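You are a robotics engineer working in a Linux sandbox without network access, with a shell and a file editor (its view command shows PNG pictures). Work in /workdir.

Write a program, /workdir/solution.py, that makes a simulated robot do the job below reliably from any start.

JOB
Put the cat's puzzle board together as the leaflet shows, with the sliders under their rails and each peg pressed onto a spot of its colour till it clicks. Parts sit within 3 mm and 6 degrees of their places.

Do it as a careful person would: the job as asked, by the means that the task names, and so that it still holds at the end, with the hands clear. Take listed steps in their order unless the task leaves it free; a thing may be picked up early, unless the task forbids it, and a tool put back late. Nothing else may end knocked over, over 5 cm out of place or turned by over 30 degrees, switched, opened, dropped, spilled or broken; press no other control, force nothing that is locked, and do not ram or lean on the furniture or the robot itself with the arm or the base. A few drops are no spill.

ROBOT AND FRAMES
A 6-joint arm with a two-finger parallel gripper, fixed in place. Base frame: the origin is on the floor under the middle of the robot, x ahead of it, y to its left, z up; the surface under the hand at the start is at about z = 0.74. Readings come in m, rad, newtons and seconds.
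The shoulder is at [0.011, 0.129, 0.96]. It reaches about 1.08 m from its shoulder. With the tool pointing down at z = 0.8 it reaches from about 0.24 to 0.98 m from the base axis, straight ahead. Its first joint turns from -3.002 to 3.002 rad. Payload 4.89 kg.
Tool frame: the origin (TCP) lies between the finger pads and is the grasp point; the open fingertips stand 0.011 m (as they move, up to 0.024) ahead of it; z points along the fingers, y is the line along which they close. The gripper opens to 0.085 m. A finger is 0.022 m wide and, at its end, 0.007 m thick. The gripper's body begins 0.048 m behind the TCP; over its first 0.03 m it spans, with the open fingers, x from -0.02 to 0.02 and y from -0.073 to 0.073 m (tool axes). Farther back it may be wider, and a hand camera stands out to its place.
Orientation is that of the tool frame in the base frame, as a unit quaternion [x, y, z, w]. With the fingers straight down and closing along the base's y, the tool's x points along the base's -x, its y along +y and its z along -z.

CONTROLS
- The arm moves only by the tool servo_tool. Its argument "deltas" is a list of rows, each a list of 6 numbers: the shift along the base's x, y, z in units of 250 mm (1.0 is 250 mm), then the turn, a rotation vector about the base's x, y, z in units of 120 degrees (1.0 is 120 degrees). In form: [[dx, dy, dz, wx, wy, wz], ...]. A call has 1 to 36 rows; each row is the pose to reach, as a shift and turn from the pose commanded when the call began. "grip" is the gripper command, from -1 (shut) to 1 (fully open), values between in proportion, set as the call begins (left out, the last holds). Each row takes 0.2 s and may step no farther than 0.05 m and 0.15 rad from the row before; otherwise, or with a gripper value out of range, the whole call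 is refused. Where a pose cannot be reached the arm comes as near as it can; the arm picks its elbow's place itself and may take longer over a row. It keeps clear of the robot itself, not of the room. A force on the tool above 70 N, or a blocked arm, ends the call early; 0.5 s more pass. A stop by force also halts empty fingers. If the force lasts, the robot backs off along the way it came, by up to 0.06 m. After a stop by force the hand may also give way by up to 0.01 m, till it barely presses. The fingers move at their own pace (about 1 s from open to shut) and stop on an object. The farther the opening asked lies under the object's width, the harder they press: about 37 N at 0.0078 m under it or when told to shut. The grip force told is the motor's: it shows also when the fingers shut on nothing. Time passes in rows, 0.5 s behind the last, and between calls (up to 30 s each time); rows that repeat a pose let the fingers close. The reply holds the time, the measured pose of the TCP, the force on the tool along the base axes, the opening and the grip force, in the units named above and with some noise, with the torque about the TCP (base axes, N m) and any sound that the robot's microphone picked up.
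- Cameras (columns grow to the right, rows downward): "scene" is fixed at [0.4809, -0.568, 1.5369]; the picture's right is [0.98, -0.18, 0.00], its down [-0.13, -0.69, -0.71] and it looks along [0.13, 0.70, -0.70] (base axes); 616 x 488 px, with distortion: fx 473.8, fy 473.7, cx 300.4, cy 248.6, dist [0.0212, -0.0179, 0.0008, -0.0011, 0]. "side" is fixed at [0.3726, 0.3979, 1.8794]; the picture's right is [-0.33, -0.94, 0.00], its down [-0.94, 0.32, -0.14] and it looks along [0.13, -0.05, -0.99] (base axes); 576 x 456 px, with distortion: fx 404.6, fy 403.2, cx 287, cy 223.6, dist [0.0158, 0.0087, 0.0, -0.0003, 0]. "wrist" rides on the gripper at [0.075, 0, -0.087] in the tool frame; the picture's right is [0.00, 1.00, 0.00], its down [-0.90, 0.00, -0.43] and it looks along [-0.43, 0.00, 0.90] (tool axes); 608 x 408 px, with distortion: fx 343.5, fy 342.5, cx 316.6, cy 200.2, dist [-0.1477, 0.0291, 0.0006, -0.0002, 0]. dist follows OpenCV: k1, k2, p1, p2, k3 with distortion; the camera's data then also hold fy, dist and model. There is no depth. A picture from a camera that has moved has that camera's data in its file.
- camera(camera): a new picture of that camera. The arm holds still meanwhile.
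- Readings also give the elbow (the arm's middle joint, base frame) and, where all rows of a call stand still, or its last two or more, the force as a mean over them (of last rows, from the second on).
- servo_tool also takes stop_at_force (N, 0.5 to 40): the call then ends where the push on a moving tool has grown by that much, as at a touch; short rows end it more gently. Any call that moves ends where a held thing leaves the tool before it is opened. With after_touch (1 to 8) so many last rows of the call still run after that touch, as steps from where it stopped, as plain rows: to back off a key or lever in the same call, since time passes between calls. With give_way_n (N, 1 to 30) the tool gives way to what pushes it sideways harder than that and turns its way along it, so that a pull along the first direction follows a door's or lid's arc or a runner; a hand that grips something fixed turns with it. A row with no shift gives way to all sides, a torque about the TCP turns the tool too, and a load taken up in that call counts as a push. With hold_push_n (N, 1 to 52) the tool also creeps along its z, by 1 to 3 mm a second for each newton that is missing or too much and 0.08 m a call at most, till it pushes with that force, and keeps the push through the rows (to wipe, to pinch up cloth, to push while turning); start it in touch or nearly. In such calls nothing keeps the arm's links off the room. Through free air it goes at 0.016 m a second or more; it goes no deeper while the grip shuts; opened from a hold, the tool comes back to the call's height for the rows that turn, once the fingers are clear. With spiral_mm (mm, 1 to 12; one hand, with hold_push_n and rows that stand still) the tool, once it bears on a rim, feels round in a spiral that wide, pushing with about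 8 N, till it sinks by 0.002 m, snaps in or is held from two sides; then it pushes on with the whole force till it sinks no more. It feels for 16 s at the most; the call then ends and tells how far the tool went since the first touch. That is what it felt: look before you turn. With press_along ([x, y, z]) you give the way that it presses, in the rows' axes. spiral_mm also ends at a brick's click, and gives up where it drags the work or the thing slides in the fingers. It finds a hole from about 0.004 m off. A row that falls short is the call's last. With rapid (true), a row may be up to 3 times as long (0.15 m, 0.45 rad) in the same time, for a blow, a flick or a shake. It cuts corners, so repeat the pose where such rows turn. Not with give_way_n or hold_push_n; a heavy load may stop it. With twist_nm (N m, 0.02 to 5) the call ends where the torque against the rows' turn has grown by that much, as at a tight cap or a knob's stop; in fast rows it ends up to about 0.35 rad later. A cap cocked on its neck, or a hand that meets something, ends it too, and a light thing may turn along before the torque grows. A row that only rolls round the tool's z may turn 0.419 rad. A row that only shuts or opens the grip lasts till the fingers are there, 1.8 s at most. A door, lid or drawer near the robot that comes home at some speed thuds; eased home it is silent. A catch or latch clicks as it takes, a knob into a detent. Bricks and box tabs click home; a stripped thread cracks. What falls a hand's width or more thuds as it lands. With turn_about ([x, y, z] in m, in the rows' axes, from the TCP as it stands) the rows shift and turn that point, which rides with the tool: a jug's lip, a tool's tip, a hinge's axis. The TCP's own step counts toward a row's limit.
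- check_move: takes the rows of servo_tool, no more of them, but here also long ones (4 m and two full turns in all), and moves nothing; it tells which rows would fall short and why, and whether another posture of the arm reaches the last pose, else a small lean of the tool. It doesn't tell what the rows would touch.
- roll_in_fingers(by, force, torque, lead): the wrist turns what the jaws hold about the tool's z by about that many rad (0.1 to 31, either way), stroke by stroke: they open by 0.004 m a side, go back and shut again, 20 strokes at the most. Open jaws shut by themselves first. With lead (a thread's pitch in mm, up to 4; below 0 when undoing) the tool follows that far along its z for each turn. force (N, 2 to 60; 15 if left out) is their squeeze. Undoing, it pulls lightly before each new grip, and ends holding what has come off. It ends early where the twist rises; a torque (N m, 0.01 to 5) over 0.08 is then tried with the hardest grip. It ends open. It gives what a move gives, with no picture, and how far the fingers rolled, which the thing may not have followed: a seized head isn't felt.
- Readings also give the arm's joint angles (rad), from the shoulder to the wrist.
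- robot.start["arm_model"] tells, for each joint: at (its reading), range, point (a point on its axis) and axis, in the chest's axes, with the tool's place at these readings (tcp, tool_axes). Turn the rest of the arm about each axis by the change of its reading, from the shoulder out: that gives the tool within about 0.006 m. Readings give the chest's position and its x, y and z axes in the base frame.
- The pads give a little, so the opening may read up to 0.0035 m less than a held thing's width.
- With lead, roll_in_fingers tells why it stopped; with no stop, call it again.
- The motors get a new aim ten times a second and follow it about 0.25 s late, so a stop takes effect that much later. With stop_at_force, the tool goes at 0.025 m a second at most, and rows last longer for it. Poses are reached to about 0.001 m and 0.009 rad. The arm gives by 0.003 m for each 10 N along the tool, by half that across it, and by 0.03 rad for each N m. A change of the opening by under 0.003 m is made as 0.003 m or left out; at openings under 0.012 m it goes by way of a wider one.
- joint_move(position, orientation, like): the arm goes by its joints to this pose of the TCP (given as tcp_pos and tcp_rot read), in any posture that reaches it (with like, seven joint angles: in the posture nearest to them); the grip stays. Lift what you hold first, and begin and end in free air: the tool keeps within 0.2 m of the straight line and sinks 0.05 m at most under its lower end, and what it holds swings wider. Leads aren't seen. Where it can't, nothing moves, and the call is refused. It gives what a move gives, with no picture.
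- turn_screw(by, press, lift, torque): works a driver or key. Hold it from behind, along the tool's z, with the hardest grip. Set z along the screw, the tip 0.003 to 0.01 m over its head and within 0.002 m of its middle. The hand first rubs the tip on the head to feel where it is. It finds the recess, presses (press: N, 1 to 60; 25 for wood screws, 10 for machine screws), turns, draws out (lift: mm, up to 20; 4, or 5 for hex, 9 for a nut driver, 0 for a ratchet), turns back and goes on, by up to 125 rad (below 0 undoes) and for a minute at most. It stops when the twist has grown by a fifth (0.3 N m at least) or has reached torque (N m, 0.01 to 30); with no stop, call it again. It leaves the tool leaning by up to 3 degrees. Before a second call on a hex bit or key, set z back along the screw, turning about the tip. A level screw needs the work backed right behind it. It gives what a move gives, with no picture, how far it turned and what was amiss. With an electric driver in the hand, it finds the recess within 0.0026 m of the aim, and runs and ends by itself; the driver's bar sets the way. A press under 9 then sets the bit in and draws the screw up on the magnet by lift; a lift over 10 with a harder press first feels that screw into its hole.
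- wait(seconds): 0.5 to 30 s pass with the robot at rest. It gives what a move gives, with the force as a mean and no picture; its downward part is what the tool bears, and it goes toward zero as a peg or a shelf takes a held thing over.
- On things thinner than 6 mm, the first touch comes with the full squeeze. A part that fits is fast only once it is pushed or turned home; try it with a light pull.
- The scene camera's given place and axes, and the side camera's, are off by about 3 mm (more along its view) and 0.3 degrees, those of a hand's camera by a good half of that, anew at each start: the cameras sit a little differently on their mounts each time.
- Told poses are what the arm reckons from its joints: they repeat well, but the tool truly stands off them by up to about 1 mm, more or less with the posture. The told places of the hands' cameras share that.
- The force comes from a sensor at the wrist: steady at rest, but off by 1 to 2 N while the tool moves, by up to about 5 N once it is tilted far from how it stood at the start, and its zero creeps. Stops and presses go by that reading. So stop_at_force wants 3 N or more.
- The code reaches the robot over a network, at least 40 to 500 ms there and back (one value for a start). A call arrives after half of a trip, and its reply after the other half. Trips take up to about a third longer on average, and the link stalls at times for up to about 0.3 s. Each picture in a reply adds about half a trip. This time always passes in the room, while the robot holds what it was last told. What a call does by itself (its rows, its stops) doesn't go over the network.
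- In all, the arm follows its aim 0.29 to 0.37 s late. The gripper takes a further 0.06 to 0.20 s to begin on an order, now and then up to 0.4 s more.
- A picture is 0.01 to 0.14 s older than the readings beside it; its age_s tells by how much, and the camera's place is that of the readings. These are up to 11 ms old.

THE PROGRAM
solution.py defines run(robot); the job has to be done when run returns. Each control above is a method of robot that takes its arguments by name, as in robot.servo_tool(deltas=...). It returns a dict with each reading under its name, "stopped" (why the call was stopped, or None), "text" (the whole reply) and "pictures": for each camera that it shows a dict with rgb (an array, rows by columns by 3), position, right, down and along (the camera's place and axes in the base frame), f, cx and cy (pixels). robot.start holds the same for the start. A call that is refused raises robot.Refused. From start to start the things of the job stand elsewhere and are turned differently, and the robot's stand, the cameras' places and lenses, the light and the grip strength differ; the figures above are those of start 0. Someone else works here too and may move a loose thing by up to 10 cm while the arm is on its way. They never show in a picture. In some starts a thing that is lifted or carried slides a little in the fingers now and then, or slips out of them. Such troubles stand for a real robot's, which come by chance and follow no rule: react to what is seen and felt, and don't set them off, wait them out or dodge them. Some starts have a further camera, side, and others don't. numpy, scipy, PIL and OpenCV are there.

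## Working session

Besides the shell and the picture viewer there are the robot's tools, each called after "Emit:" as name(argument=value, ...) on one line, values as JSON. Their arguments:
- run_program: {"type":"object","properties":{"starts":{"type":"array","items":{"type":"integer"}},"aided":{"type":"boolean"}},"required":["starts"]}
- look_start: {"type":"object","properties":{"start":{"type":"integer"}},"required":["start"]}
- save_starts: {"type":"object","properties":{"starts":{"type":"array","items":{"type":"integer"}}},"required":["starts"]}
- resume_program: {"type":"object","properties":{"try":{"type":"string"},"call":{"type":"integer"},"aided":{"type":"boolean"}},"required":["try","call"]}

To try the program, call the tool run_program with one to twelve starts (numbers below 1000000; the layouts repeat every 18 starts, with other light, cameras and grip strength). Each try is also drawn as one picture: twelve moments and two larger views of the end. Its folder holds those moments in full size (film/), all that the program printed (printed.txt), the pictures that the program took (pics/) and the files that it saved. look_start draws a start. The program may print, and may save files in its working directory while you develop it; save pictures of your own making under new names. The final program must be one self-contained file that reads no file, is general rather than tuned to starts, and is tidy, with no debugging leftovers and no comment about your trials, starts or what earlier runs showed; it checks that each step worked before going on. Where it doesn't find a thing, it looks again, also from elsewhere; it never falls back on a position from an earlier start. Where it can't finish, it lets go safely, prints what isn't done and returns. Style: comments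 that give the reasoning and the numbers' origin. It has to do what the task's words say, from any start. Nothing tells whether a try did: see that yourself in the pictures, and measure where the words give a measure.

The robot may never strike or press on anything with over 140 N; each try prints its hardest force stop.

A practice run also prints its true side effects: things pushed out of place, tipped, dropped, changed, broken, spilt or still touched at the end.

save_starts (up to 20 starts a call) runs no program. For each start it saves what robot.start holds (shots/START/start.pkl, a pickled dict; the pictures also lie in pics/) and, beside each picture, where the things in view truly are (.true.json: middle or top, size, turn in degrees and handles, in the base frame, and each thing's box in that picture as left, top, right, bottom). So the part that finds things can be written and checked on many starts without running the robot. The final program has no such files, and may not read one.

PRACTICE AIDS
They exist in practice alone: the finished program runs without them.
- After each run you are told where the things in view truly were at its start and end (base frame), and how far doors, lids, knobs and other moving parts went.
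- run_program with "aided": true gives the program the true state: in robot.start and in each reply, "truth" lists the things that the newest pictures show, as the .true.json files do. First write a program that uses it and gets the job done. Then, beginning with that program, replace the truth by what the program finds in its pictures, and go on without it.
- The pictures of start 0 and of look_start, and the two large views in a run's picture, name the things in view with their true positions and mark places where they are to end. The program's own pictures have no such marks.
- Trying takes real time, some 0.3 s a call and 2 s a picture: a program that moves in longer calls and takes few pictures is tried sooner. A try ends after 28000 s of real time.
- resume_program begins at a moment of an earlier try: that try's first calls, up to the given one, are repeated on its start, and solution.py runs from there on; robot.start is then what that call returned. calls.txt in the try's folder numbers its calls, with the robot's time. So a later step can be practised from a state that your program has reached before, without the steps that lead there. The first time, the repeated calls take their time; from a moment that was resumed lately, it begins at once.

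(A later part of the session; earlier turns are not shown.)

```bash
cd /workdir/dev; cat src/a_geometry.py src/b_shapes.py
```

```text
"""Puts the cat's puzzle board together, in the order of its leaflet.

Every part is known as a solid shape of one colour. The hand camera surveys the table, and the shapes
are fitted to the outlines in its pictures. For each place on the board a planner then picks a part
and a grip, and sets the part down in between where it has to be turned upright. Parts go in by feel,
and each is looked at afterwards. Whatever goes wrong raises Trouble, upon which the robot looks again
and plans anew from what it sees.

Lengths are in m and angles in rad, unless noted; a pose is a 4 x 4 matrix, in the base frame as a rule.
"""

from collections import Counter, namedtuple
from functools import lru_cache
from itertools import product

import cv2
import numpy as np
from scipy.ndimage import distance_transform_edt, label, maximum_filter1d
from scipy.optimize import least_squares
from scipy.spatial import ConvexHull
from scipy.spatial.transform import Rotation

MM = 0.001
DEG = np.pi / 180
EX, EY, EZ = np.eye(3)
TABLE = 0.74  # height of the table top, given with the task


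class Trouble(Exception):
    """A step did not work out; the caller looks again and decides anew."""


# ---------------------------------------------------------------- poses

def unit(v):
    v = np.asarray(v, float)
    return v / np.maximum(np.linalg.norm(v, axis=-1, keepdims=True), 1e-12)


def turn(vector):
    return Rotation.from_rotvec(vector).as_matrix()


def pose(place=(0, 0, 0), axes=np.eye(3)):
    T = np.eye(4)
    T[:3, :3], T[:3, 3] = axes, place
    return T


def inverse(T):
    return pose(-T[:3, :3].T @ T[:3, 3], T[:3, :3].T)


def apply(T, points):
    """Points through one pose, or through each of a stack of poses."""
    if np.ndim(points) == 1:
        return T[..., :3, :3] @ points + T[..., :3, 3]
    return points @ np.swapaxes(T[..., :3, :3], -1, -2) + T[..., None, :3, 3]


def shifted(T, by):
    T = T.copy()
    T[..., :3, 3] += by
    return T


def turned(T, vector, about):
    R = turn(vector)
    return pose(about - R @ about, R) @ T


def turn_between(A, B):
    """Rotation vector, in base axes, that takes pose A's axes to pose B's."""
    return Rotation.from_matrix(B[:3, :3] @ A[:3, :3].T).as_rotvec()


def swing_to(a, b):
    """Rotation vector of the shortest turn from direction a to direction b."""
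    axis = np.cross(a, b)
    if np.linalg.norm(axis) < 1e-9:
        axis = np.cross(a, EX if abs(a[0]) < 0.9 else EY)
    return unit(axis) * np.arccos(np.clip(a @ b, -1, 1))


def blend(A, B, share):
    return pose(A[:3, 3] + share * (B[:3, 3] - A[:3, 3]), turn(share * turn_between(A, B)) @ A[:3, :3])


def heading(angle):
    return np.array([np.cos(angle), np.sin(angle), 0.0])


# ---------------------------------------------------------------- colours
# Colours are told apart by log(red / green) and log(blue / green), counted from the table's own
# green, which takes out the camera's colour cast. Each runs from a pale to a deep end; the ends
# were read off hand-camera pictures. Neutral ones are split by brightness afterwards.

(UNSEEN, BENCH, WOOD, BROWN, WHITE, GREY, BLACK, CLAY,
 RED, YELLOW, BLUE, TEAL, ORANGE, GREEN, PURPLE) = range(15)
HUES = {
    BENCH: ((0.04, 0.03), (-0.20, 0.0)), WHITE: ((0.17, 0.12), (0.26, 0.24)),
    WOOD: ((0.26, 0.0), (0.48, -0.33)), BROWN: ((0.40, 0.10), (0.70, -0.24)),
    CLAY: ((0.88, -0.27), (1.05, -0.40)), RED: ((1.05, 0.14), (2.0, 0.05)),
    YELLOW: ((0.28, -0.75), (0.45, -2.5)), ORANGE: ((0.58, -0.70), (0.90, -0.95)),
    BLUE: ((-0.18, 0.50), (-0.70, 1.05)), TEAL: ((-0.75, 0.11), (-1.5, 0.13)),
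    GREEN: ((-0.28, -0.25), (-0.90, -0.85)), PURPLE: ((0.52, 0.56), (1.0, 1.3))}
# In strong light the camera flattens whatever is bright, so these colours draw in towards white. The board
# tells how far: its red ratio is 0.30 or more in plain light (a glare of 0), and 0.19 at a glare of 1.
GLARING_HUES = {
    WHITE: ((0.14, 0.08), (0.22, 0.22)), WOOD: ((0.19, 0.01), (0.31, -0.20)),
    BROWN: ((0.40, 0.0), (0.62, -0.30)), RED: ((0.80, 0.09), (2.0, 0.05)),
    YELLOW: ((0.17, -0.27), (0.27, -2.5)), ORANGE: ((0.32, -0.38), (0.60, -1.0))}
PLAIN_WOOD, GLARING_WOOD = 0.30, 0.19
HUE_SPAN, HUE_STEP = 2.5, 0.01


@lru_cache(None)
def hue_chart(glare):
    """The nearest colour for each cell of a grid over the two log ratios."""
    steps = np.arange(-HUE_SPAN, HUE_SPAN, HUE_STEP) + HUE_STEP / 2
    grid = np.stack(np.meshgrid(steps, steps, indexing="ij"), -1)
    distances = []
    for colour, ends in HUES.items():
        pale, deep = (1 - glare) * np.array(ends) + glare * np.array(GLARING_HUES.get(colour, ends))
        share = np.clip((grid - pale) @ (deep - pale) / np.sum((deep - pale) ** 2), 0, 1)
        distances.append(np.linalg.norm(grid - pale - share[..., None] * (deep - pale), axis=-1))
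    return np.array(list(HUES), np.uint8)[np.argmin(distances, 0)]


# ---------------------------------------------------------------- shapes
# All sizes are in mm and were measured in close-ups by the hand camera. A shape is a union of
# convex pieces, each given by its corners; a part's origin is the middle of its foot, z is up.

def lathe(*profile, sides=32):
    """Round piece from (radius, height) pairs."""
    a = np.arange(sides) * 2 * np.pi / sides
    return np.vstack([np.c_[r * np.cos(a), r * np.sin(a), np.full(sides, z)] for r, z in profile]) * MM


def block(xs, ys, zs):
    return np.array([(x, y, z) for x in xs for y in ys for z in zs], float) * MM


def slab(xs, outline):
    """Piece that has the same (y, z) outline at both x."""
    return np.array([(x, y, z) for x in xs for y, z in outline], float) * MM


def skin(pieces, gap):
    """Points on the faces of convex pieces, about `gap` apart."""
    points = []
    for piece in pieces:
        for a, b, c in piece[ConvexHull(piece).simplices]:
            n = int(max(np.linalg.norm(b - a), np.linalg.norm(c - a), np.linalg.norm(c - b)) / gap * 1.5) + 1
            i, j = np.triu_indices(n + 1)
            points.append(a + np.outer(i / n, b - a) + np.outer((n - j) / n, c - a))
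    points = np.vstack(points)
    return points[np.unique(np.round(points / gap), axis=0, return_index=True)[1]]


def walls(pieces):
    """Per piece the planes (normal, offset) of its faces."""
    planes = [ConvexHull(piece).equations for piece in pieces]
    return [p[np.unique(np.round(p, 4), axis=0, return_index=True)[1]] for p in planes]


def distance_to(planes, points):
    """Distance of each point from a shape, below 0 inside; it errs on the short side at corners."""
    return np.min([(points @ p[:, :3].T + p[:, 3]).max(-1) for p in planes], 0)


class Kind:
    """What is known of one sort of part.

    rests: turns (axis, degrees) from upright to each way it can lie on a flat top, upright first.
    holds: where the jaws can take it, as a height on its axis and the line along which they close.
    flips: turns about its middle that leave it looking the same; round parts also spin about z.
    squat: whether it falls back on its foot when let go at a slant of 40 degrees.
    """

    def __init__(self, name, colours, pieces, rests, holds, flips=(), spins=False, squat=False):
        self.name, self.colours, self.pieces, self.holds = name, colours, pieces, holds
        self.spins, self.squat = spins, squat
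        self.corners = np.vstack(pieces)
        self.height = self.corners[:, 2].max()
        self.middle = EZ * self.height / 2
        self.radius = np.linalg.norm(self.corners - self.middle, axis=1).max()
        self.skin = skin(pieces, 2 * MM)
        self.planes = walls(pieces)
        self.rests = [turn(axis * angle * DEG) for axis, angle in [(EZ, 0), *rests]]
        self.alike = np.array([turned(pose(axes=turn(EZ * spin * DEG)), flip, self.middle)
                               for flip in [np.zeros(3), *flips] for spin in range(0, 360 if spins else 1, 15)])
        # Probes lie a little inside the skin, so that they show the part's colour from any side.
        # Those of the crown lie on what faces up, where the board's colour isn't reflected.
        spread, top = (points[np.linspace(0, len(points) - 1, 48).astype(int)] for points in
                       (self.skin, self.skin[distance_to(self.planes, self.skin + EZ * 3 * MM) > 1.5 * MM]))
        self.probes = spread + 2 * MM * unit(self.skin.mean(0) - spread)
        self.crown = top + 2 * MM * unit(top.mean(0) - top)
        self.own = np.isin(np.arange(PURPLE + 1), colours)

    def headings(self, axes, degrees):
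        """These axes, turned about the vertical in steps, as far as that makes a difference."""
        if self.spins and abs(axes[2, 2]) > 0.99:
            return [axes]
        return [turn(EZ * angle * DEG) @ axes for angle in range(0, 360, degrees)]

    def is_flat(self, T):
        """Whether this pose is one in which it lies on a flat top, as against leaning on something."""
        return np.max((T @ self.alike)[:, 2, :3] @ np.array(self.rests)[:, 2].T) > np.cos(1.5 * DEG)

    def lying(self, axes, spot):
        """Pose with these axes, the middle over the spot and the lowest corner level with it."""
        T = pose(spot - axes @ self.middle, axes)
        T[2, 3] = spot[2] - (self.corners @ axes[2]).min()
        return T


def slider(colour_name, colour):
    plate = np.vstack([block((-25, 25), (-16, 16), (0, 5.5)), block((-21, 21), (-20, 20), (0, 5.5))])
    holds = [(19, heading(angle * DEG)) for angle in range(0, 180, 15)] + [(3, EX), (3, EY)]
    return Kind(colour_name + " slider", [colour], [plate, lathe((9.6, 5), (9.6, 22.5), (7.5, 25.6))],
                [(EX, 120), (EY, 129), (EX, 180)], holds, flips=[EZ * np.pi], squat=True)


def peg(name, colour, height, lean, holds):
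    shape = lathe((11, 0), (11, 12), (8, height - 5), (6.1, height - 2), (3, height), sides=24)
    # Where a lying peg is hard to get at, the jaws may also close on it askew, or on its two ends.
    lying = turn(EY * lean * DEG)
    askew = [(11, heading(angle * DEG) @ lying) for angle in (55, 70, 110, 125)]
    ends = [(height / 2, heading(angle * DEG) @ lying) for angle in range(-30, 31, 15)]
    return Kind(name, [colour], [shape], [(EY, lean), (EX, 180)], [(z, EY) for z in holds] + askew + ends, spins=True)


def drum(colour_name, colour):
    pieces = [lathe((19.2, -32.9), (22, -31.3), (22, 31.3), (19.2, 32.9), sides=6),
              lathe((3.3, -39.4), (3.3, 39.4), sides=8)]
    flips = [(Rotation.from_rotvec(EX * k * 60 * DEG) * Rotation.from_rotvec(EZ * j * np.pi)).as_rotvec()
             for k in range(6) for j in range(2)]
    return Kind(colour_name + " drum", [colour], [p[:, [2, 0, 1]] + EZ * 19.05 * MM for p in pieces], [],
                [(19, EY), (19, EX)], flips[1:])


HORN = np.array([(4.7, 70), (4.7, 79), (8.2, 85), (15, 85), (21.8, 75.5), (21.8, 70)])
SLIDERS = [slider("red", RED), slider("yellow", YELLOW), slider("blue", BLUE)]
PIN = Kind("stop pin", [BLACK, GREY], [lathe((8.2, 0), (9, 1.2), (9, 40.8), (7.8, 42))], [(EY, 90)],
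           [(36, EY), (28, EY), (21, EY)], flips=[EX * np.pi], spins=True)
PEGS = [peg("teal peg", TEAL, 34, 100, (11.5, 14)), peg("orange peg", ORANGE, 58, 94, (14, 22))]
UPRIGHT = Kind("upright", [BROWN], [block((-6.9, 6.9), (-21.8, 21.8), (0, 70)), slab((-6.9, 6.9), HORN),
                                    slab((-6.9, 6.9), HORN * (-1, 1))], [(EY, 90), (EX, 90)],
               list(product((62, 45), (EX, EY))), flips=[EZ * np.pi])
DRUMS = [drum("purple", PURPLE), drum("green", GREEN)]
CUP = Kind("cup", [WHITE, GREY], [lathe((22, 0), (23, 1.5), (23, 36))], [(EY, 90), (EX, 180)],
           [(28, EY), (18, EY), (8, EY)], spins=True)
COVER = Kind("cover", [BROWN], [lathe((19, 0), (19, 6)), lathe((25, 6), (25, 9.6)),
                                lathe((9.6, 9), (9.6, 26.7), (7.3, 29.8))], [(EY, 130), (EX, 180)],
             [(22, EY), (8, EY)], spins=True, squat=True)
KINDS = [*SLIDERS, PIN, *PEGS, UPRIGHT, *DRUMS, CUP, COVER]

# The board's origin is the middle of its underside; x runs towards the cup wells and y towards
# the slots for the uprights.
BOARD_TOP = 24
HOLE_DEPTH = 17  # of the slots, the wells and the pin's hole
TRACK_Y, MOUTH_X, PIN_X = -64, 60, 48
STUDS = [(-135 + 37 * i, 2) for i in range(6)]  # orange spots at even i, teal ones at odd i
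STUD_HEIGHT = 9
SLOTS = [(-128 + 82 * i, 64) for i in range(3)]
WELLS = [(118, 62), (118, -2)]
RAILS = [block((-156, MOUTH_X), ys, (BOARD_TOP, 35)) for ys in ((-94, -79), (-49, -34))]
BOARD = [block((-160, 160), (-100, 100), (0, BOARD_TOP)), *RAILS, block((-156, -144), (-79, -49), (BOARD_TOP, 32)),
         *[block((x - 3, x + 3), (y - 3, y + 3), (BOARD_TOP, BOARD_TOP + STUD_HEIGHT)) for x, y in STUDS]]
BOARD_SKIN, BOARD_PLANES = skin(BOARD, 2.5 * MM), walls(BOARD)
RINGS = [*[(well, 23.6) for well in WELLS], ((PIN_X, TRACK_Y), 9.2), *[(stud, 8.75) for stud in STUDS]]  # holes, spots
# What on the board could be taken for a part: the coloured spots, and the dark rails and holes.
SPOTS = [lathe((radius, BOARD_TOP)) + np.r_[centre, 0] * MM for centre, radius in RINGS]
MARKS = [*BOARD[1:], *SPOTS, *[block((x - 7, x + 7), (y - 22, y + 22), (BOARD_TOP,)) for x, y in SLOTS]]


class Place:
    """Where a part belongs. `way` is the shift (mm) from there back to where it enters its hole or track."""

    def __init__(self, kind, x, y, z, way):
        self.kind, self.pose, self.way = kind, pose(np.array([x, y, BOARD_TOP + z]) * MM), np.array(way) * MM


# The leaflet's steps 2 to 11, in their order. Its view from above has the sliders side by side in
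# the middle of their track, and the purple drum nearer to the cups.
PLACES = [*[Place(kind, -103.2 + 50.5 * i, TRACK_Y, 0, (193 - 50.5 * i, 0, 0)) for i, kind in enumerate(SLIDERS)],
          Place(PIN, PIN_X, TRACK_Y, -HOLE_DEPTH, (0, 0, HOLE_DEPTH)),
          *[Place(PEGS[1 - i % 2], *STUDS[i], 0, (0, 0, STUD_HEIGHT)) for i in (1, 3, 5, 0, 2, 4)],
          *[Place(UPRIGHT, *slot, -HOLE_DEPTH, (0, 0, HOLE_DEPTH)) for slot in SLOTS],
          *[Place(kind, SLOTS[1 - i][0] + 41, SLOTS[0][1], 37, (0, 0, 35)) for i, kind in enumerate(DRUMS)],
          *[Place(CUP, *well, -HOLE_DEPTH, (0, 0, HOLE_DEPTH)) for well in WELLS],
          *[Place(COVER, *well, 13, (0, 0, 6)) for well in WELLS]]


def board_edges():
    """Points on the edges in the board's top face, and the ways from the pale wood across them."""
    points, ways = [], []

    def line(a, b, way):
        for p in np.linspace(a, b, int(np.linalg.norm(np.subtract(a, b)) / 4) + 2):
            points.append(p)
            ways.append(way)

    line((-156, 100.1), (156, 100.1), (0, 1))
    line((66, -100.1), (156, -100.1), (0, -1))
    line((160.1, -96), (160.1, 96), (1, 0))
    line((-160.1, -26), (-160.1, 96), (-1, 0))
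    for x, y in SLOTS:
        for s in (-1, 1):
            line((x - 4.5, y + 22.2 * s), (x + 4.5, y + 22.2 * s), (0, -s))
            line((x + 7.1 * s, y - 19), (x + 7.1 * s, y + 19), (-s, 0))
    for centre, radius in RINGS:
        for a in np.linspace(0, 2 * np.pi, int(radius * 1.7), endpoint=False):
            points.append(centre + radius * heading(a)[:2])
            ways.append(-heading(a)[:2])
    return np.c_[points, np.full(len(points), BOARD_TOP)] * MM, np.c_[ways, np.zeros(len(ways))]


BOARD_EDGES, BOARD_EDGE_WAYS = board_edges()
BOARD_RIM = np.any(np.abs(BOARD_EDGES[:, :2]) > np.array([160, 100]) * MM, 1)

# The leaflet is an A3 card that leans back by 30 degrees on a stand; its origin is the middle of
# its lower edge, and x points to its back.
LEAFLET = [np.vstack([block((0, 185), (-210, 210), (0,)), block((149, 160), (-210, 210), (257,))])]
LEAFLET_FACE = [slab((-210, 210), [(0, 1.5), (149, 258)])[:, [1, 0, 2]]]
PAPER = (WHITE, GREY, WOOD)  # in warm light it has the tint of pale wood
LEAFLET_SKIN, LEAFLET_PLANES = skin(LEAFLET, 5 * MM), walls(LEAFLET)


# ---------------------------------------------------------------- the hand

OPEN = 0.085
LENS = np.array([0.075, 0, -0.0868])  # the hand camera in the tool frame, given with the task
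LENS_AXES = Rotation.from_matrix(np.array([[0, 1, 0], [-0.9025, 0, -0.4308], [-0.4308, 0, 0.9025]]).T).as_matrix()


def tip_lead(opening):
    """How far the fingertips stand ahead of the TCP: they swing on links 57.5 mm long, which
    gives the task's 11 mm when open and 24 mm when shut."""
    return np.sqrt(0.0575 ** 2 - (opening / 2 - 0.0057) ** 2) - 0.033


@lru_cache(None)
def hand_shape(opening_mm):
    """Convex pieces of the hand in the tool frame (fingers first), and their planes."""
    h, tip = opening_mm / 2, tip_lead(opening_mm * MM) / MM
    finger = [block((-11, 11), (h, h + 7.5), (tip - 38, tip)),
              slab((-13, 13), [(h + 2, tip - 8), (h + 10.5, tip - 8), (h + 30, tip - 47), (h + 30, tip - 57),
                               (h + 2, tip - 52)]),
              slab((-19.5, 19.5), [(h + 3, tip - 39), (h + 13, tip - 41), (20, -82), (7, -76)]),
              slab((-12, 12), [(h + 31, tip - 46), (h + 20, tip - 50), (25, -85), (68, -93), (67, -60)])]
    body = [block((-30, 30), (-38, 38), (-90, -64)), lathe((42, -300), (42, -84), sides=8),
            block((-15, 15), (-15, 15), (-28, 2)) @ LENS_AXES.T + LENS,
            np.vstack([block((72, 84), (-6, 6), (-112, -100)), block((35,), (-6, 6), (-140, -125))]),
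            block((-60, -35), (-22, 22), (-132, -88))]
    pieces = [p * (1, side, 1) for p in finger for side in (1, -1)] + body
    return pieces, walls(pieces)


def hand(opening):
    return hand_shape(int(round(np.clip(opening, 0, OPEN) / MM)))
```

```bash
cd /workdir/dev; cat src/c_vision.py
```

```text
# ---------------------------------------------------------------- pictures

def disc(radius):
    return cv2.getStructuringElement(cv2.MORPH_ELLIPSE, (2 * radius + 1,) * 2)


class Camera:
    """What is learnt about one camera: its colour cast, the glare and how it really sits on its mount."""

    def __init__(self):
        # The table's log ratios and log brightness: as in plain light, till a picture shows enough of it.
        self.cast = np.array([-0.22, -0.14, 4.85])
        self.glare = 0.5  # good enough to find the board in any light
        self.mount = np.eye(4)

    def learn_glare(self, views, board):
        """Measures the glare on the board's top, and labels the views anew."""
        top = [apply(board, block((-150, 150), (-25, 90), (BOARD_TOP,)))]
        reds = []
        for view in views:
            self.classify(view.rgb)  # for the cast in this view
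            logs = np.log(view.rgb[view.paint(top) & (view.labels == WOOD)] + 6)
            reds.extend(logs[:, 0] - logs[:, 1] - self.cast[0])
        self.glare = float(np.clip((PLAIN_WOOD - np.median(reds)) / (PLAIN_WOOD - GLARING_WOOD), 0, 1.3))
        for view in views:
            view.labels = self.classify(view.rgb)

    def classify(self, rgb):
        """A colour label for each pixel. Brightness counts from the table's, in logs: -0.85 is under half of
        it, -0.25 three quarters; those limits lie between the neighbouring colours' own readings."""
        logs = np.log(rgb + 6)  # the offset tames the grain in dark pixels
        hue = np.dstack([logs[..., 0] - logs[..., 1], logs[..., 2] - logs[..., 1]])
        light = logs.mean(2)
        # Home in on the table's green from the side that faces away from the grey floor.
        hues, green = hue[::4, ::4].reshape(-1, 2), np.array([-0.35, -0.17])
        for radius in (0.25, 0.15, 0.1, 0.08):
            near = np.linalg.norm(hues - green, axis=1) < radius
            green = np.median(hues[near], 0) if near.any() else green
        if near.mean() > 0.08 and green[0] < -0.08:
            self.cast = np.r_[green, np.median(light[::4, ::4].ravel()[near])]
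        chart = hue_chart(self.glare)
        cell = np.clip((hue - self.cast[:2] + HUE_SPAN) / HUE_STEP, 0, len(chart) - 1).astype(int)
        labels = chart[cell[..., 0], cell[..., 1]]
        level = self.cast[2]
        if near.mean() <= 0.08 and np.mean(labels == WOOD) > 0.2:
            level = np.percentile(light[labels == WOOD], 70) - (0.42 - 0.2 * self.glare)  # wood is that much brighter
        # Dark faces take on the table's green by reflection: black looks like it, and brown like wood.
        labels[(labels == BENCH) & (light < level - 0.85)] = WHITE
        labels[(labels == WOOD) & (light < level - 0.25)] = BROWN
        # Where two colours blur into a third, a seam under 5 px wide forms; its sides share it out.
        seam = cv2.erode(labels, disc(2)) != cv2.dilate(labels, disc(2))
        labels = labels[tuple(distance_transform_edt(seam, return_distances=False, return_indices=True))]
        neutral = labels == WHITE
        labels[neutral & (light < level - 0.15)] = GREY
        labels[neutral & (light < level - 0.85)] = BLACK
        return labels


class View:
    """One picture: its colours, the camera's geometry and, for the hand camera, the tool's pose."""

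    def __init__(self, picture, camera, opening=None):
        self.camera, self.opening = camera, opening
        self.rgb = cv2.GaussianBlur(np.asarray(picture["rgb"], np.float32), (0, 0), 0.7)
        self.labels = camera.classify(self.rgb)
        axes = np.array([picture["right"], picture["down"], picture["along"]], float).T
        self.told = pose(picture["position"], Rotation.from_matrix(axes).as_matrix())
        self.focal = np.array([picture["f"], picture.get("fy", picture["f"])])
        self.centre = np.array([picture["cx"], picture["cy"]])
        self.dist = picture.get("dist", np.zeros(5))
        self.fingers = np.zeros(self.labels.shape, bool)
        if opening is not None:
            # The camera's told pose is steadier than the reading of the tool's turn.
            self.tool = self.told @ inverse(pose(LENS, LENS_AXES))
            fingers = [apply(self.tool, piece[piece[:, 2] > -0.095]) for piece in hand(opening)[0][:8]]
            self.fingers = self.paint(fingers, grow=3)

    @property
    def eye(self):
        return self.told @ self.camera.mount

    def project(self, points, eye=None):
        eye = self.eye if eye is None else eye
        q = (points - eye[:3, 3]) @ eye[:3, :3]
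        # The clip keeps the lens formula from folding far-off points back into the picture.
        x, y = (np.clip(q[..., k] / np.maximum(q[..., 2], 1e-3), -1.3, 1.3) for k in (0, 1))
        k1, k2, p1, p2, k3 = self.dist
        r = x * x + y * y
        gain = 1 + r * (k1 + r * (k2 + r * k3))
        return np.stack([x * gain + 2 * p1 * x * y + p2 * (r + 2 * x * x),
                         y * gain + 2 * p2 * x * y + p1 * (r + 2 * y * y)], -1) * self.focal + self.centre

    def pixel_size(self, point):
        return np.linalg.norm(point - self.told[:3, 3]) / self.focal[0]

    def read(self, image, pixels, outside=0):
        u, v = np.rint(pixels[..., 0]).astype(int), np.rint(pixels[..., 1]).astype(int)
        inside = (u >= 0) & (v >= 0) & (u < image.shape[1]) & (v < image.shape[0])
        return np.where(inside, image[np.where(inside, v, 0), np.where(inside, u, 0)], outside)

    def shows(self, points, pixels):
        """Which points are in the picture and not behind a finger. The camera sits in the middle
        plane of the jaws, so nothing that lies between them is hidden by them."""
        seen = ~self.read(self.fingers, pixels, True)
        if self.opening is not None:
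            between = np.abs(apply(inverse(self.tool), points)[..., 1]) < self.opening / 2 + 1.5 * MM
            seen |= between & (self.read(self.labels, pixels) != UNSEEN)
        return seen

    def hidden(self, points, solids):
        """Which points lie behind or deep in a solid; each solid is a pose and its pieces' planes."""
        behind = np.zeros(len(points), bool)
        for T, planes in solids:
            eye, ends = apply(inverse(T), self.eye[:3, 3]), apply(inverse(T), points)
            for p in planes:
                a, b = p[:, :3] @ eye + p[:, 3] + 0.7 * MM, ends @ p[:, :3].T + p[:, 3] + 0.7 * MM
                crossing = a / np.where(a == b, 1, a - b)  # share of the line of sight at which it meets each plane
                enter = np.where(a > 0, np.where(b < 0, crossing, np.inf), 0).max(1)
                behind |= enter < np.where((a <= 0) & (b > 0), crossing, 1).min(1)
        return behind

    def colours_at(self, points):
        pixels = self.project(points)
        return np.where(self.read(self.fingers, pixels, True), UNSEEN, self.read(self.labels, pixels))

    def paint(self, pieces, grow=0):
        """Mask of the pixels that convex pieces (in the base frame) cover."""
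        mask = np.zeros(self.labels.shape, np.uint8)
        for piece in pieces:
            hull = np.rint(cv2.convexHull(self.project(piece).astype(np.float32)) * 16).astype(np.int32)
            cv2.fillConvexPoly(mask, hull, 1, shift=4)
        return cv2.dilate(mask, disc(grow)) > 0

    def outline(self, pieces):
        """Points on the outline of convex pieces, every 2.5 px, with their outward normals in the picture."""
        rims = []
        for piece in pieces:
            pixels = self.project(piece)
            ring = cv2.convexHull(pixels.astype(np.float32), returnPoints=False)[:, 0]
            if len(ring) < 3:
                continue
            ring = np.r_[ring, ring[0]]
            sides = np.diff(pixels[ring], axis=0)
            rims.append((piece[ring], pixels[ring], unit(sides[:, ::-1] * (1, -1)), np.linalg.norm(sides, axis=1)))
        points, normals = [np.zeros((0, 3))], [np.zeros((0, 2))]
        for k, (corners, _, ways, lengths) in enumerate(rims):
            ends = np.r_[0, np.cumsum(lengths)]
            at = np.arange(1, ends[-1], 2.5)
            side = np.searchsorted(ends, at) - 1
            share = ((at - ends[side]) / lengths[side])[:, None]
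            spots = corners[side] * (1 - share) + corners[side + 1] * share
            pixels, free = self.project(spots), np.ones(len(at), bool)
            for _, rim, rim_ways, _ in rims[:k] + rims[k + 1:]:
                free &= (pixels @ rim_ways.T - np.sum(rim[:-1] * rim_ways, 1)).max(1) > 1
            free &= self.shows(spots, pixels)
            points.append(spots[free])
            normals.append(ways[side][free])
        return np.vstack(points), np.vstack(normals)

    def profiles(self, pixels, normals, offsets):
        """Colours along short lines through the pixels."""
        lines = (pixels[:, None] + normals[:, None] * offsets[..., None]).astype(np.float32)
        return cv2.remap(self.rgb, lines[..., 0], lines[..., 1], cv2.INTER_LINEAR, borderMode=cv2.BORDER_REPLICATE)


def steepest(values, offsets):
    """Where each profile (sampled every half pixel) falls most steeply, and by how much a pixel."""
    fall = values[:, :-2] - values[:, 2:]
    k, rows = np.clip(fall.argmax(1), 1, fall.shape[1] - 2), np.arange(len(fall))
    a, b, c = fall[rows, k - 1], fall[rows, k], fall[rows, k + 1]
    fine = np.clip((a - c) / np.minimum(a - 2 * b + c, -1e-6) / 4, -0.5, 0.5)
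    return np.broadcast_to(offsets, values.shape)[rows, k + 1] + fine, b


def part_edges(view, pieces, colours, solids, T, reach):
    """Outline points of a shape at pose T, their normals, and how far out (px) the picture has the edge."""
    points, normals = view.outline([apply(T, piece) for piece in pieces])
    seen = ~view.hidden(points, solids)
    points, normals = points[seen], normals[seen]
    if not len(points):
        return points, normals, np.zeros(0)
    pixels = view.project(points)
    steps = np.arange(-reach - 4, reach + 4) + 0.5
    labels = view.read(view.labels, pixels[:, None] + normals[:, None] * steps[:, None])
    own = np.c_[np.zeros(len(points)), np.cumsum(np.isin(labels, colours), 1)]
    drop = 2 * own[:, 4:-4] - own[:, :-8] - own[:, 8:]  # own colour in the 4 px before, less the 4 px after
    places = np.arange(-reach, reach + 1)
    best = (drop - np.abs(places) / (reach + 1)).argmax(1)
    rows = np.arange(len(points))
    found = (drop[rows, best] >= 3) & (labels[rows, best + 6] != UNSEEN)
    # The labels give the edge to a pixel or so; the blur between the two sides' colours gives the rest.
    offsets = places[best][:, None] + np.arange(-2.5, 3.6, 0.5)
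    rgb = view.profiles(pixels, normals, offsets)
    rgb -= 0.5 * rgb.mean(2, keepdims=True)  # hue counts more than brightness, which shadows change
    contrast = unit(rgb[:, :2].mean(1) - rgb[:, -2:].mean(1))
    out, _ = steepest(np.einsum("nkc,nc->nk", rgb, contrast), offsets)
    return points, normals, np.where(found, out, np.nan)


def top_edges(view, covered, T, reach):
    """As part_edges, for the edges in the board's top; `covered` masks the parts in front of it."""
    points, ways = apply(T, BOARD_EDGES), BOARD_EDGE_WAYS @ T[:3, :3].T
    pixels = view.project(points)
    along = unit(view.project(points + MM * np.cross(EZ, ways)) - pixels)
    normals = along[:, ::-1] * (1, -1)
    normals *= np.sign(np.sum(normals * (view.project(points + MM * ways) - pixels), 1))[:, None]
    keep = ~np.any([view.read(covered | view.fingers, pixels + k * normals, True) for k in (-4, 0, 4)], 0)
    # Where the board's side shows, its lower edge may well be the stronger one.
    keep &= ~BOARD_RIM | (np.sum((view.project(points - EZ * BOARD_TOP * MM) - pixels) * normals, 1) < 1)
    points, pixels, normals = points[keep], pixels[keep], normals[keep]
    if not len(points):
        return points, normals, np.zeros(0)
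    offsets = np.arange(-reach - 1, reach + 1.1, 0.5)
    out, fall = steepest(view.profiles(pixels, normals, offsets).mean(2), offsets)
    on_wood = view.read(view.labels, pixels + (out - 3)[:, None] * normals) == WOOD
    return points, normals, np.where((fall > 7) & on_wood, out, np.nan)


def fit_pose(T, views, edges, about, spread, axes=np.eye(3), reaches=(8, 5, 3)):
    """Moves a pose till the model's edges lie on those in the pictures.

    spread: how far off the pose may be, along and about `axes` through the model's point `about`.
    reaches: how far (px) from the model's edges the real ones are sought, round by round.
    Returns the pose, the agreement (the share of the visible edge points that lie within 1.3 px, a little
    over the lens's blur) and their number. Shade and reflections cost a true pose up to a third of its
    points, while a false one seldom keeps half; the callers' limits lie in between.
    """
    first, spread, agreement, count = T, np.asarray(spread, float), 0.0, 0
    for reach in reaches:
        found, count = [], 0
        for view in views:
            points, normals, out = edges(view, T, reach)
            ok, count = np.isfinite(out), count + len(out)
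            if ok.any():
                aims = view.project(points[ok]) + normals[ok] * out[ok, None]
                found.append((view, apply(inverse(T), points[ok]), normals[ok], aims))
        if sum(len(f[1]) for f in found) < 6:
            return first, 0.0, count
        for scale in (reach / 2, reach / 4, reach / 5):
            centre, rows, errors = apply(T, about), [], []
            for view, local, normals, aims in found:
                points = apply(T, local)
                pixels = view.project(points + np.vstack([np.zeros(3), np.eye(3) * 1e-4])[:, None])
                slope = np.sum((pixels[1:] - pixels[0]) * normals, -1).T / 1e-4
                rows.append(np.c_[slope @ axes, np.cross(points - centre, slope) @ axes] * spread)
                errors.append(np.sum((aims - pixels[0]) * normals, 1))
            rows, errors = np.vstack(rows), np.concatenate(errors)
            weighted = rows / (1 + (errors / scale) ** 2)[:, None]
            gone = np.r_[(centre - apply(first, about)) @ axes, turn_between(first, T) @ axes]
            step = np.linalg.solve(weighted.T @ rows + np.eye(6), weighted.T @ errors - gone / np.maximum(spread, 1e-3))
            agreement = np.sum(np.abs(errors - rows @ step) < 1.3) / max(count, 40)  # a few points prove little
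            step *= spread
            T = shifted(turned(T, axes @ step[3:], centre), axes @ step[:3])
    return T, agreement, count


FLAT = np.array([20 * MM, 20 * MM, 0, 0, 0, 30 * DEG])  # a thing on a flat top only slides and spins
FREE = np.array([15 * MM] * 3 + [20 * DEG] * 3)


def fit_part(kind, T, views, solids, spread=FLAT, **options):
    """The part's pose and the agreement, as from fit_pose; `solids` are the things that may hide it."""
    def edges(view, at, reach):
        return part_edges(view, kind.pieces, kind.colours, solids, at, reach)

    found, agreement, _ = fit_pose(T, views, edges, kind.middle, spread, **options)
    if kind.spins and abs(T[2, 2]) > 0.99:  # on end, its heading can't be seen, so that stays as it was
        found = pose(found[:3, 3], turn(swing_to(T[:3, 2], found[:3, 2])) @ T[:3, :3])
    return found, agreement


def fit_leaning(kind, T, views, solids):
    """As fit_part, for a part that may have tipped by up to some 40 degrees; that takes views from several sides."""
    starts = [T] + [turned(T, heading(angle * DEG) * 25 * DEG, apply(T, kind.middle)) for angle in range(0, 360, 60)]
    fits = [fit_part(kind, fit_part(kind, start, views, solids, FREE)[0], views, solids, FREE) for start in starts]
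    return max(fits, key=lambda fit: fit[1])


def better(plain, other):
    """Of two fits the plain one, unless the other is clearly better: more freedom always gains a little."""
    return other if other[1] > plain[1] + 0.12 else plain


def fit_held(kind, T, view):
    """As fit_part, for a part in the jaws. They shade its sides, so only its two ends count; and the
    pick has its pose right to half a millimetre, apart from a drum's roll."""
    def ends(view, at, reach):
        points, normals, out = part_edges(view, kind.pieces, kind.colours, [], at, reach)
        clear = abs(normals[:, 1]) > 0.5
        return points[clear], normals[clear], out[clear]

    view.labels[view.labels == CLAY] = ORANGE  # that is how it looks in the hand's shade
    spread = [0.4 * MM, 0.4 * MM, 0.3 * MM, (5 if kind in DRUMS else 0.2) * DEG, 0.3 * DEG, 0.2 * DEG]
    return fit_pose(T, [view], ends, kind.middle, spread, axes=view.tool[:3, :3], reaches=(10, 6, 3))[:2]


def fit_board(T, views, in_front, **options):
    covered = {view: view.paint(in_front + [apply(T, piece) for piece in BOARD[1:]], grow=2) for view in views}
    return fit_pose(T, views, lambda view, at, reach: top_edges(view, covered[view], at, reach), np.zeros(3),
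                    FLAT / 4, **options)


def fit_leaflet(T, views, solids):
    return fit_pose(T, views, lambda view, at, reach: part_edges(view, LEAFLET_FACE, PAPER, solids, at, reach),
                    np.zeros(3), FLAT / 4)[0]


def calibrate(camera, board, views):
    """Finds how the hand camera really sits, from views of the board with the hand turned different
    ways. The task gives the size of that error: some 2 mm and 0.2 degrees."""
    def poses(x):
        return (shifted(turned(board, EZ * x[2] * DEG, board[:3, 3]), np.r_[x[:2], 0] * MM),
                pose(x[3:6] * 2 * MM, turn(x[6:] * 0.2 * DEG)))

    def errors(x):
        T, mount = poses(x)
        return np.concatenate([np.sum((view.project(apply(T, local), view.told @ mount) - aims) * normals, 1)
                               for view, local, normals, aims in found] + [0.5 * x[3:]])

    x = np.zeros(9)
    for reach in (7, 4, 3):
        T, camera.mount = poses(x)
        found = []
        for view in views:
            covered = view.paint([apply(T, piece) for piece in BOARD[1:]], grow=2)
            points, normals, out = top_edges(view, covered, T, reach)
            ok = np.isfinite(out)
            found.append((view, apply(inverse(T), points[ok]), normals[ok],
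                          view.project(points[ok]) + normals[ok] * out[ok, None]))
        x = least_squares(errors, x, loss="cauchy", f_scale=reach / 5).x
    T, camera.mount = poses(x)
    return T
```

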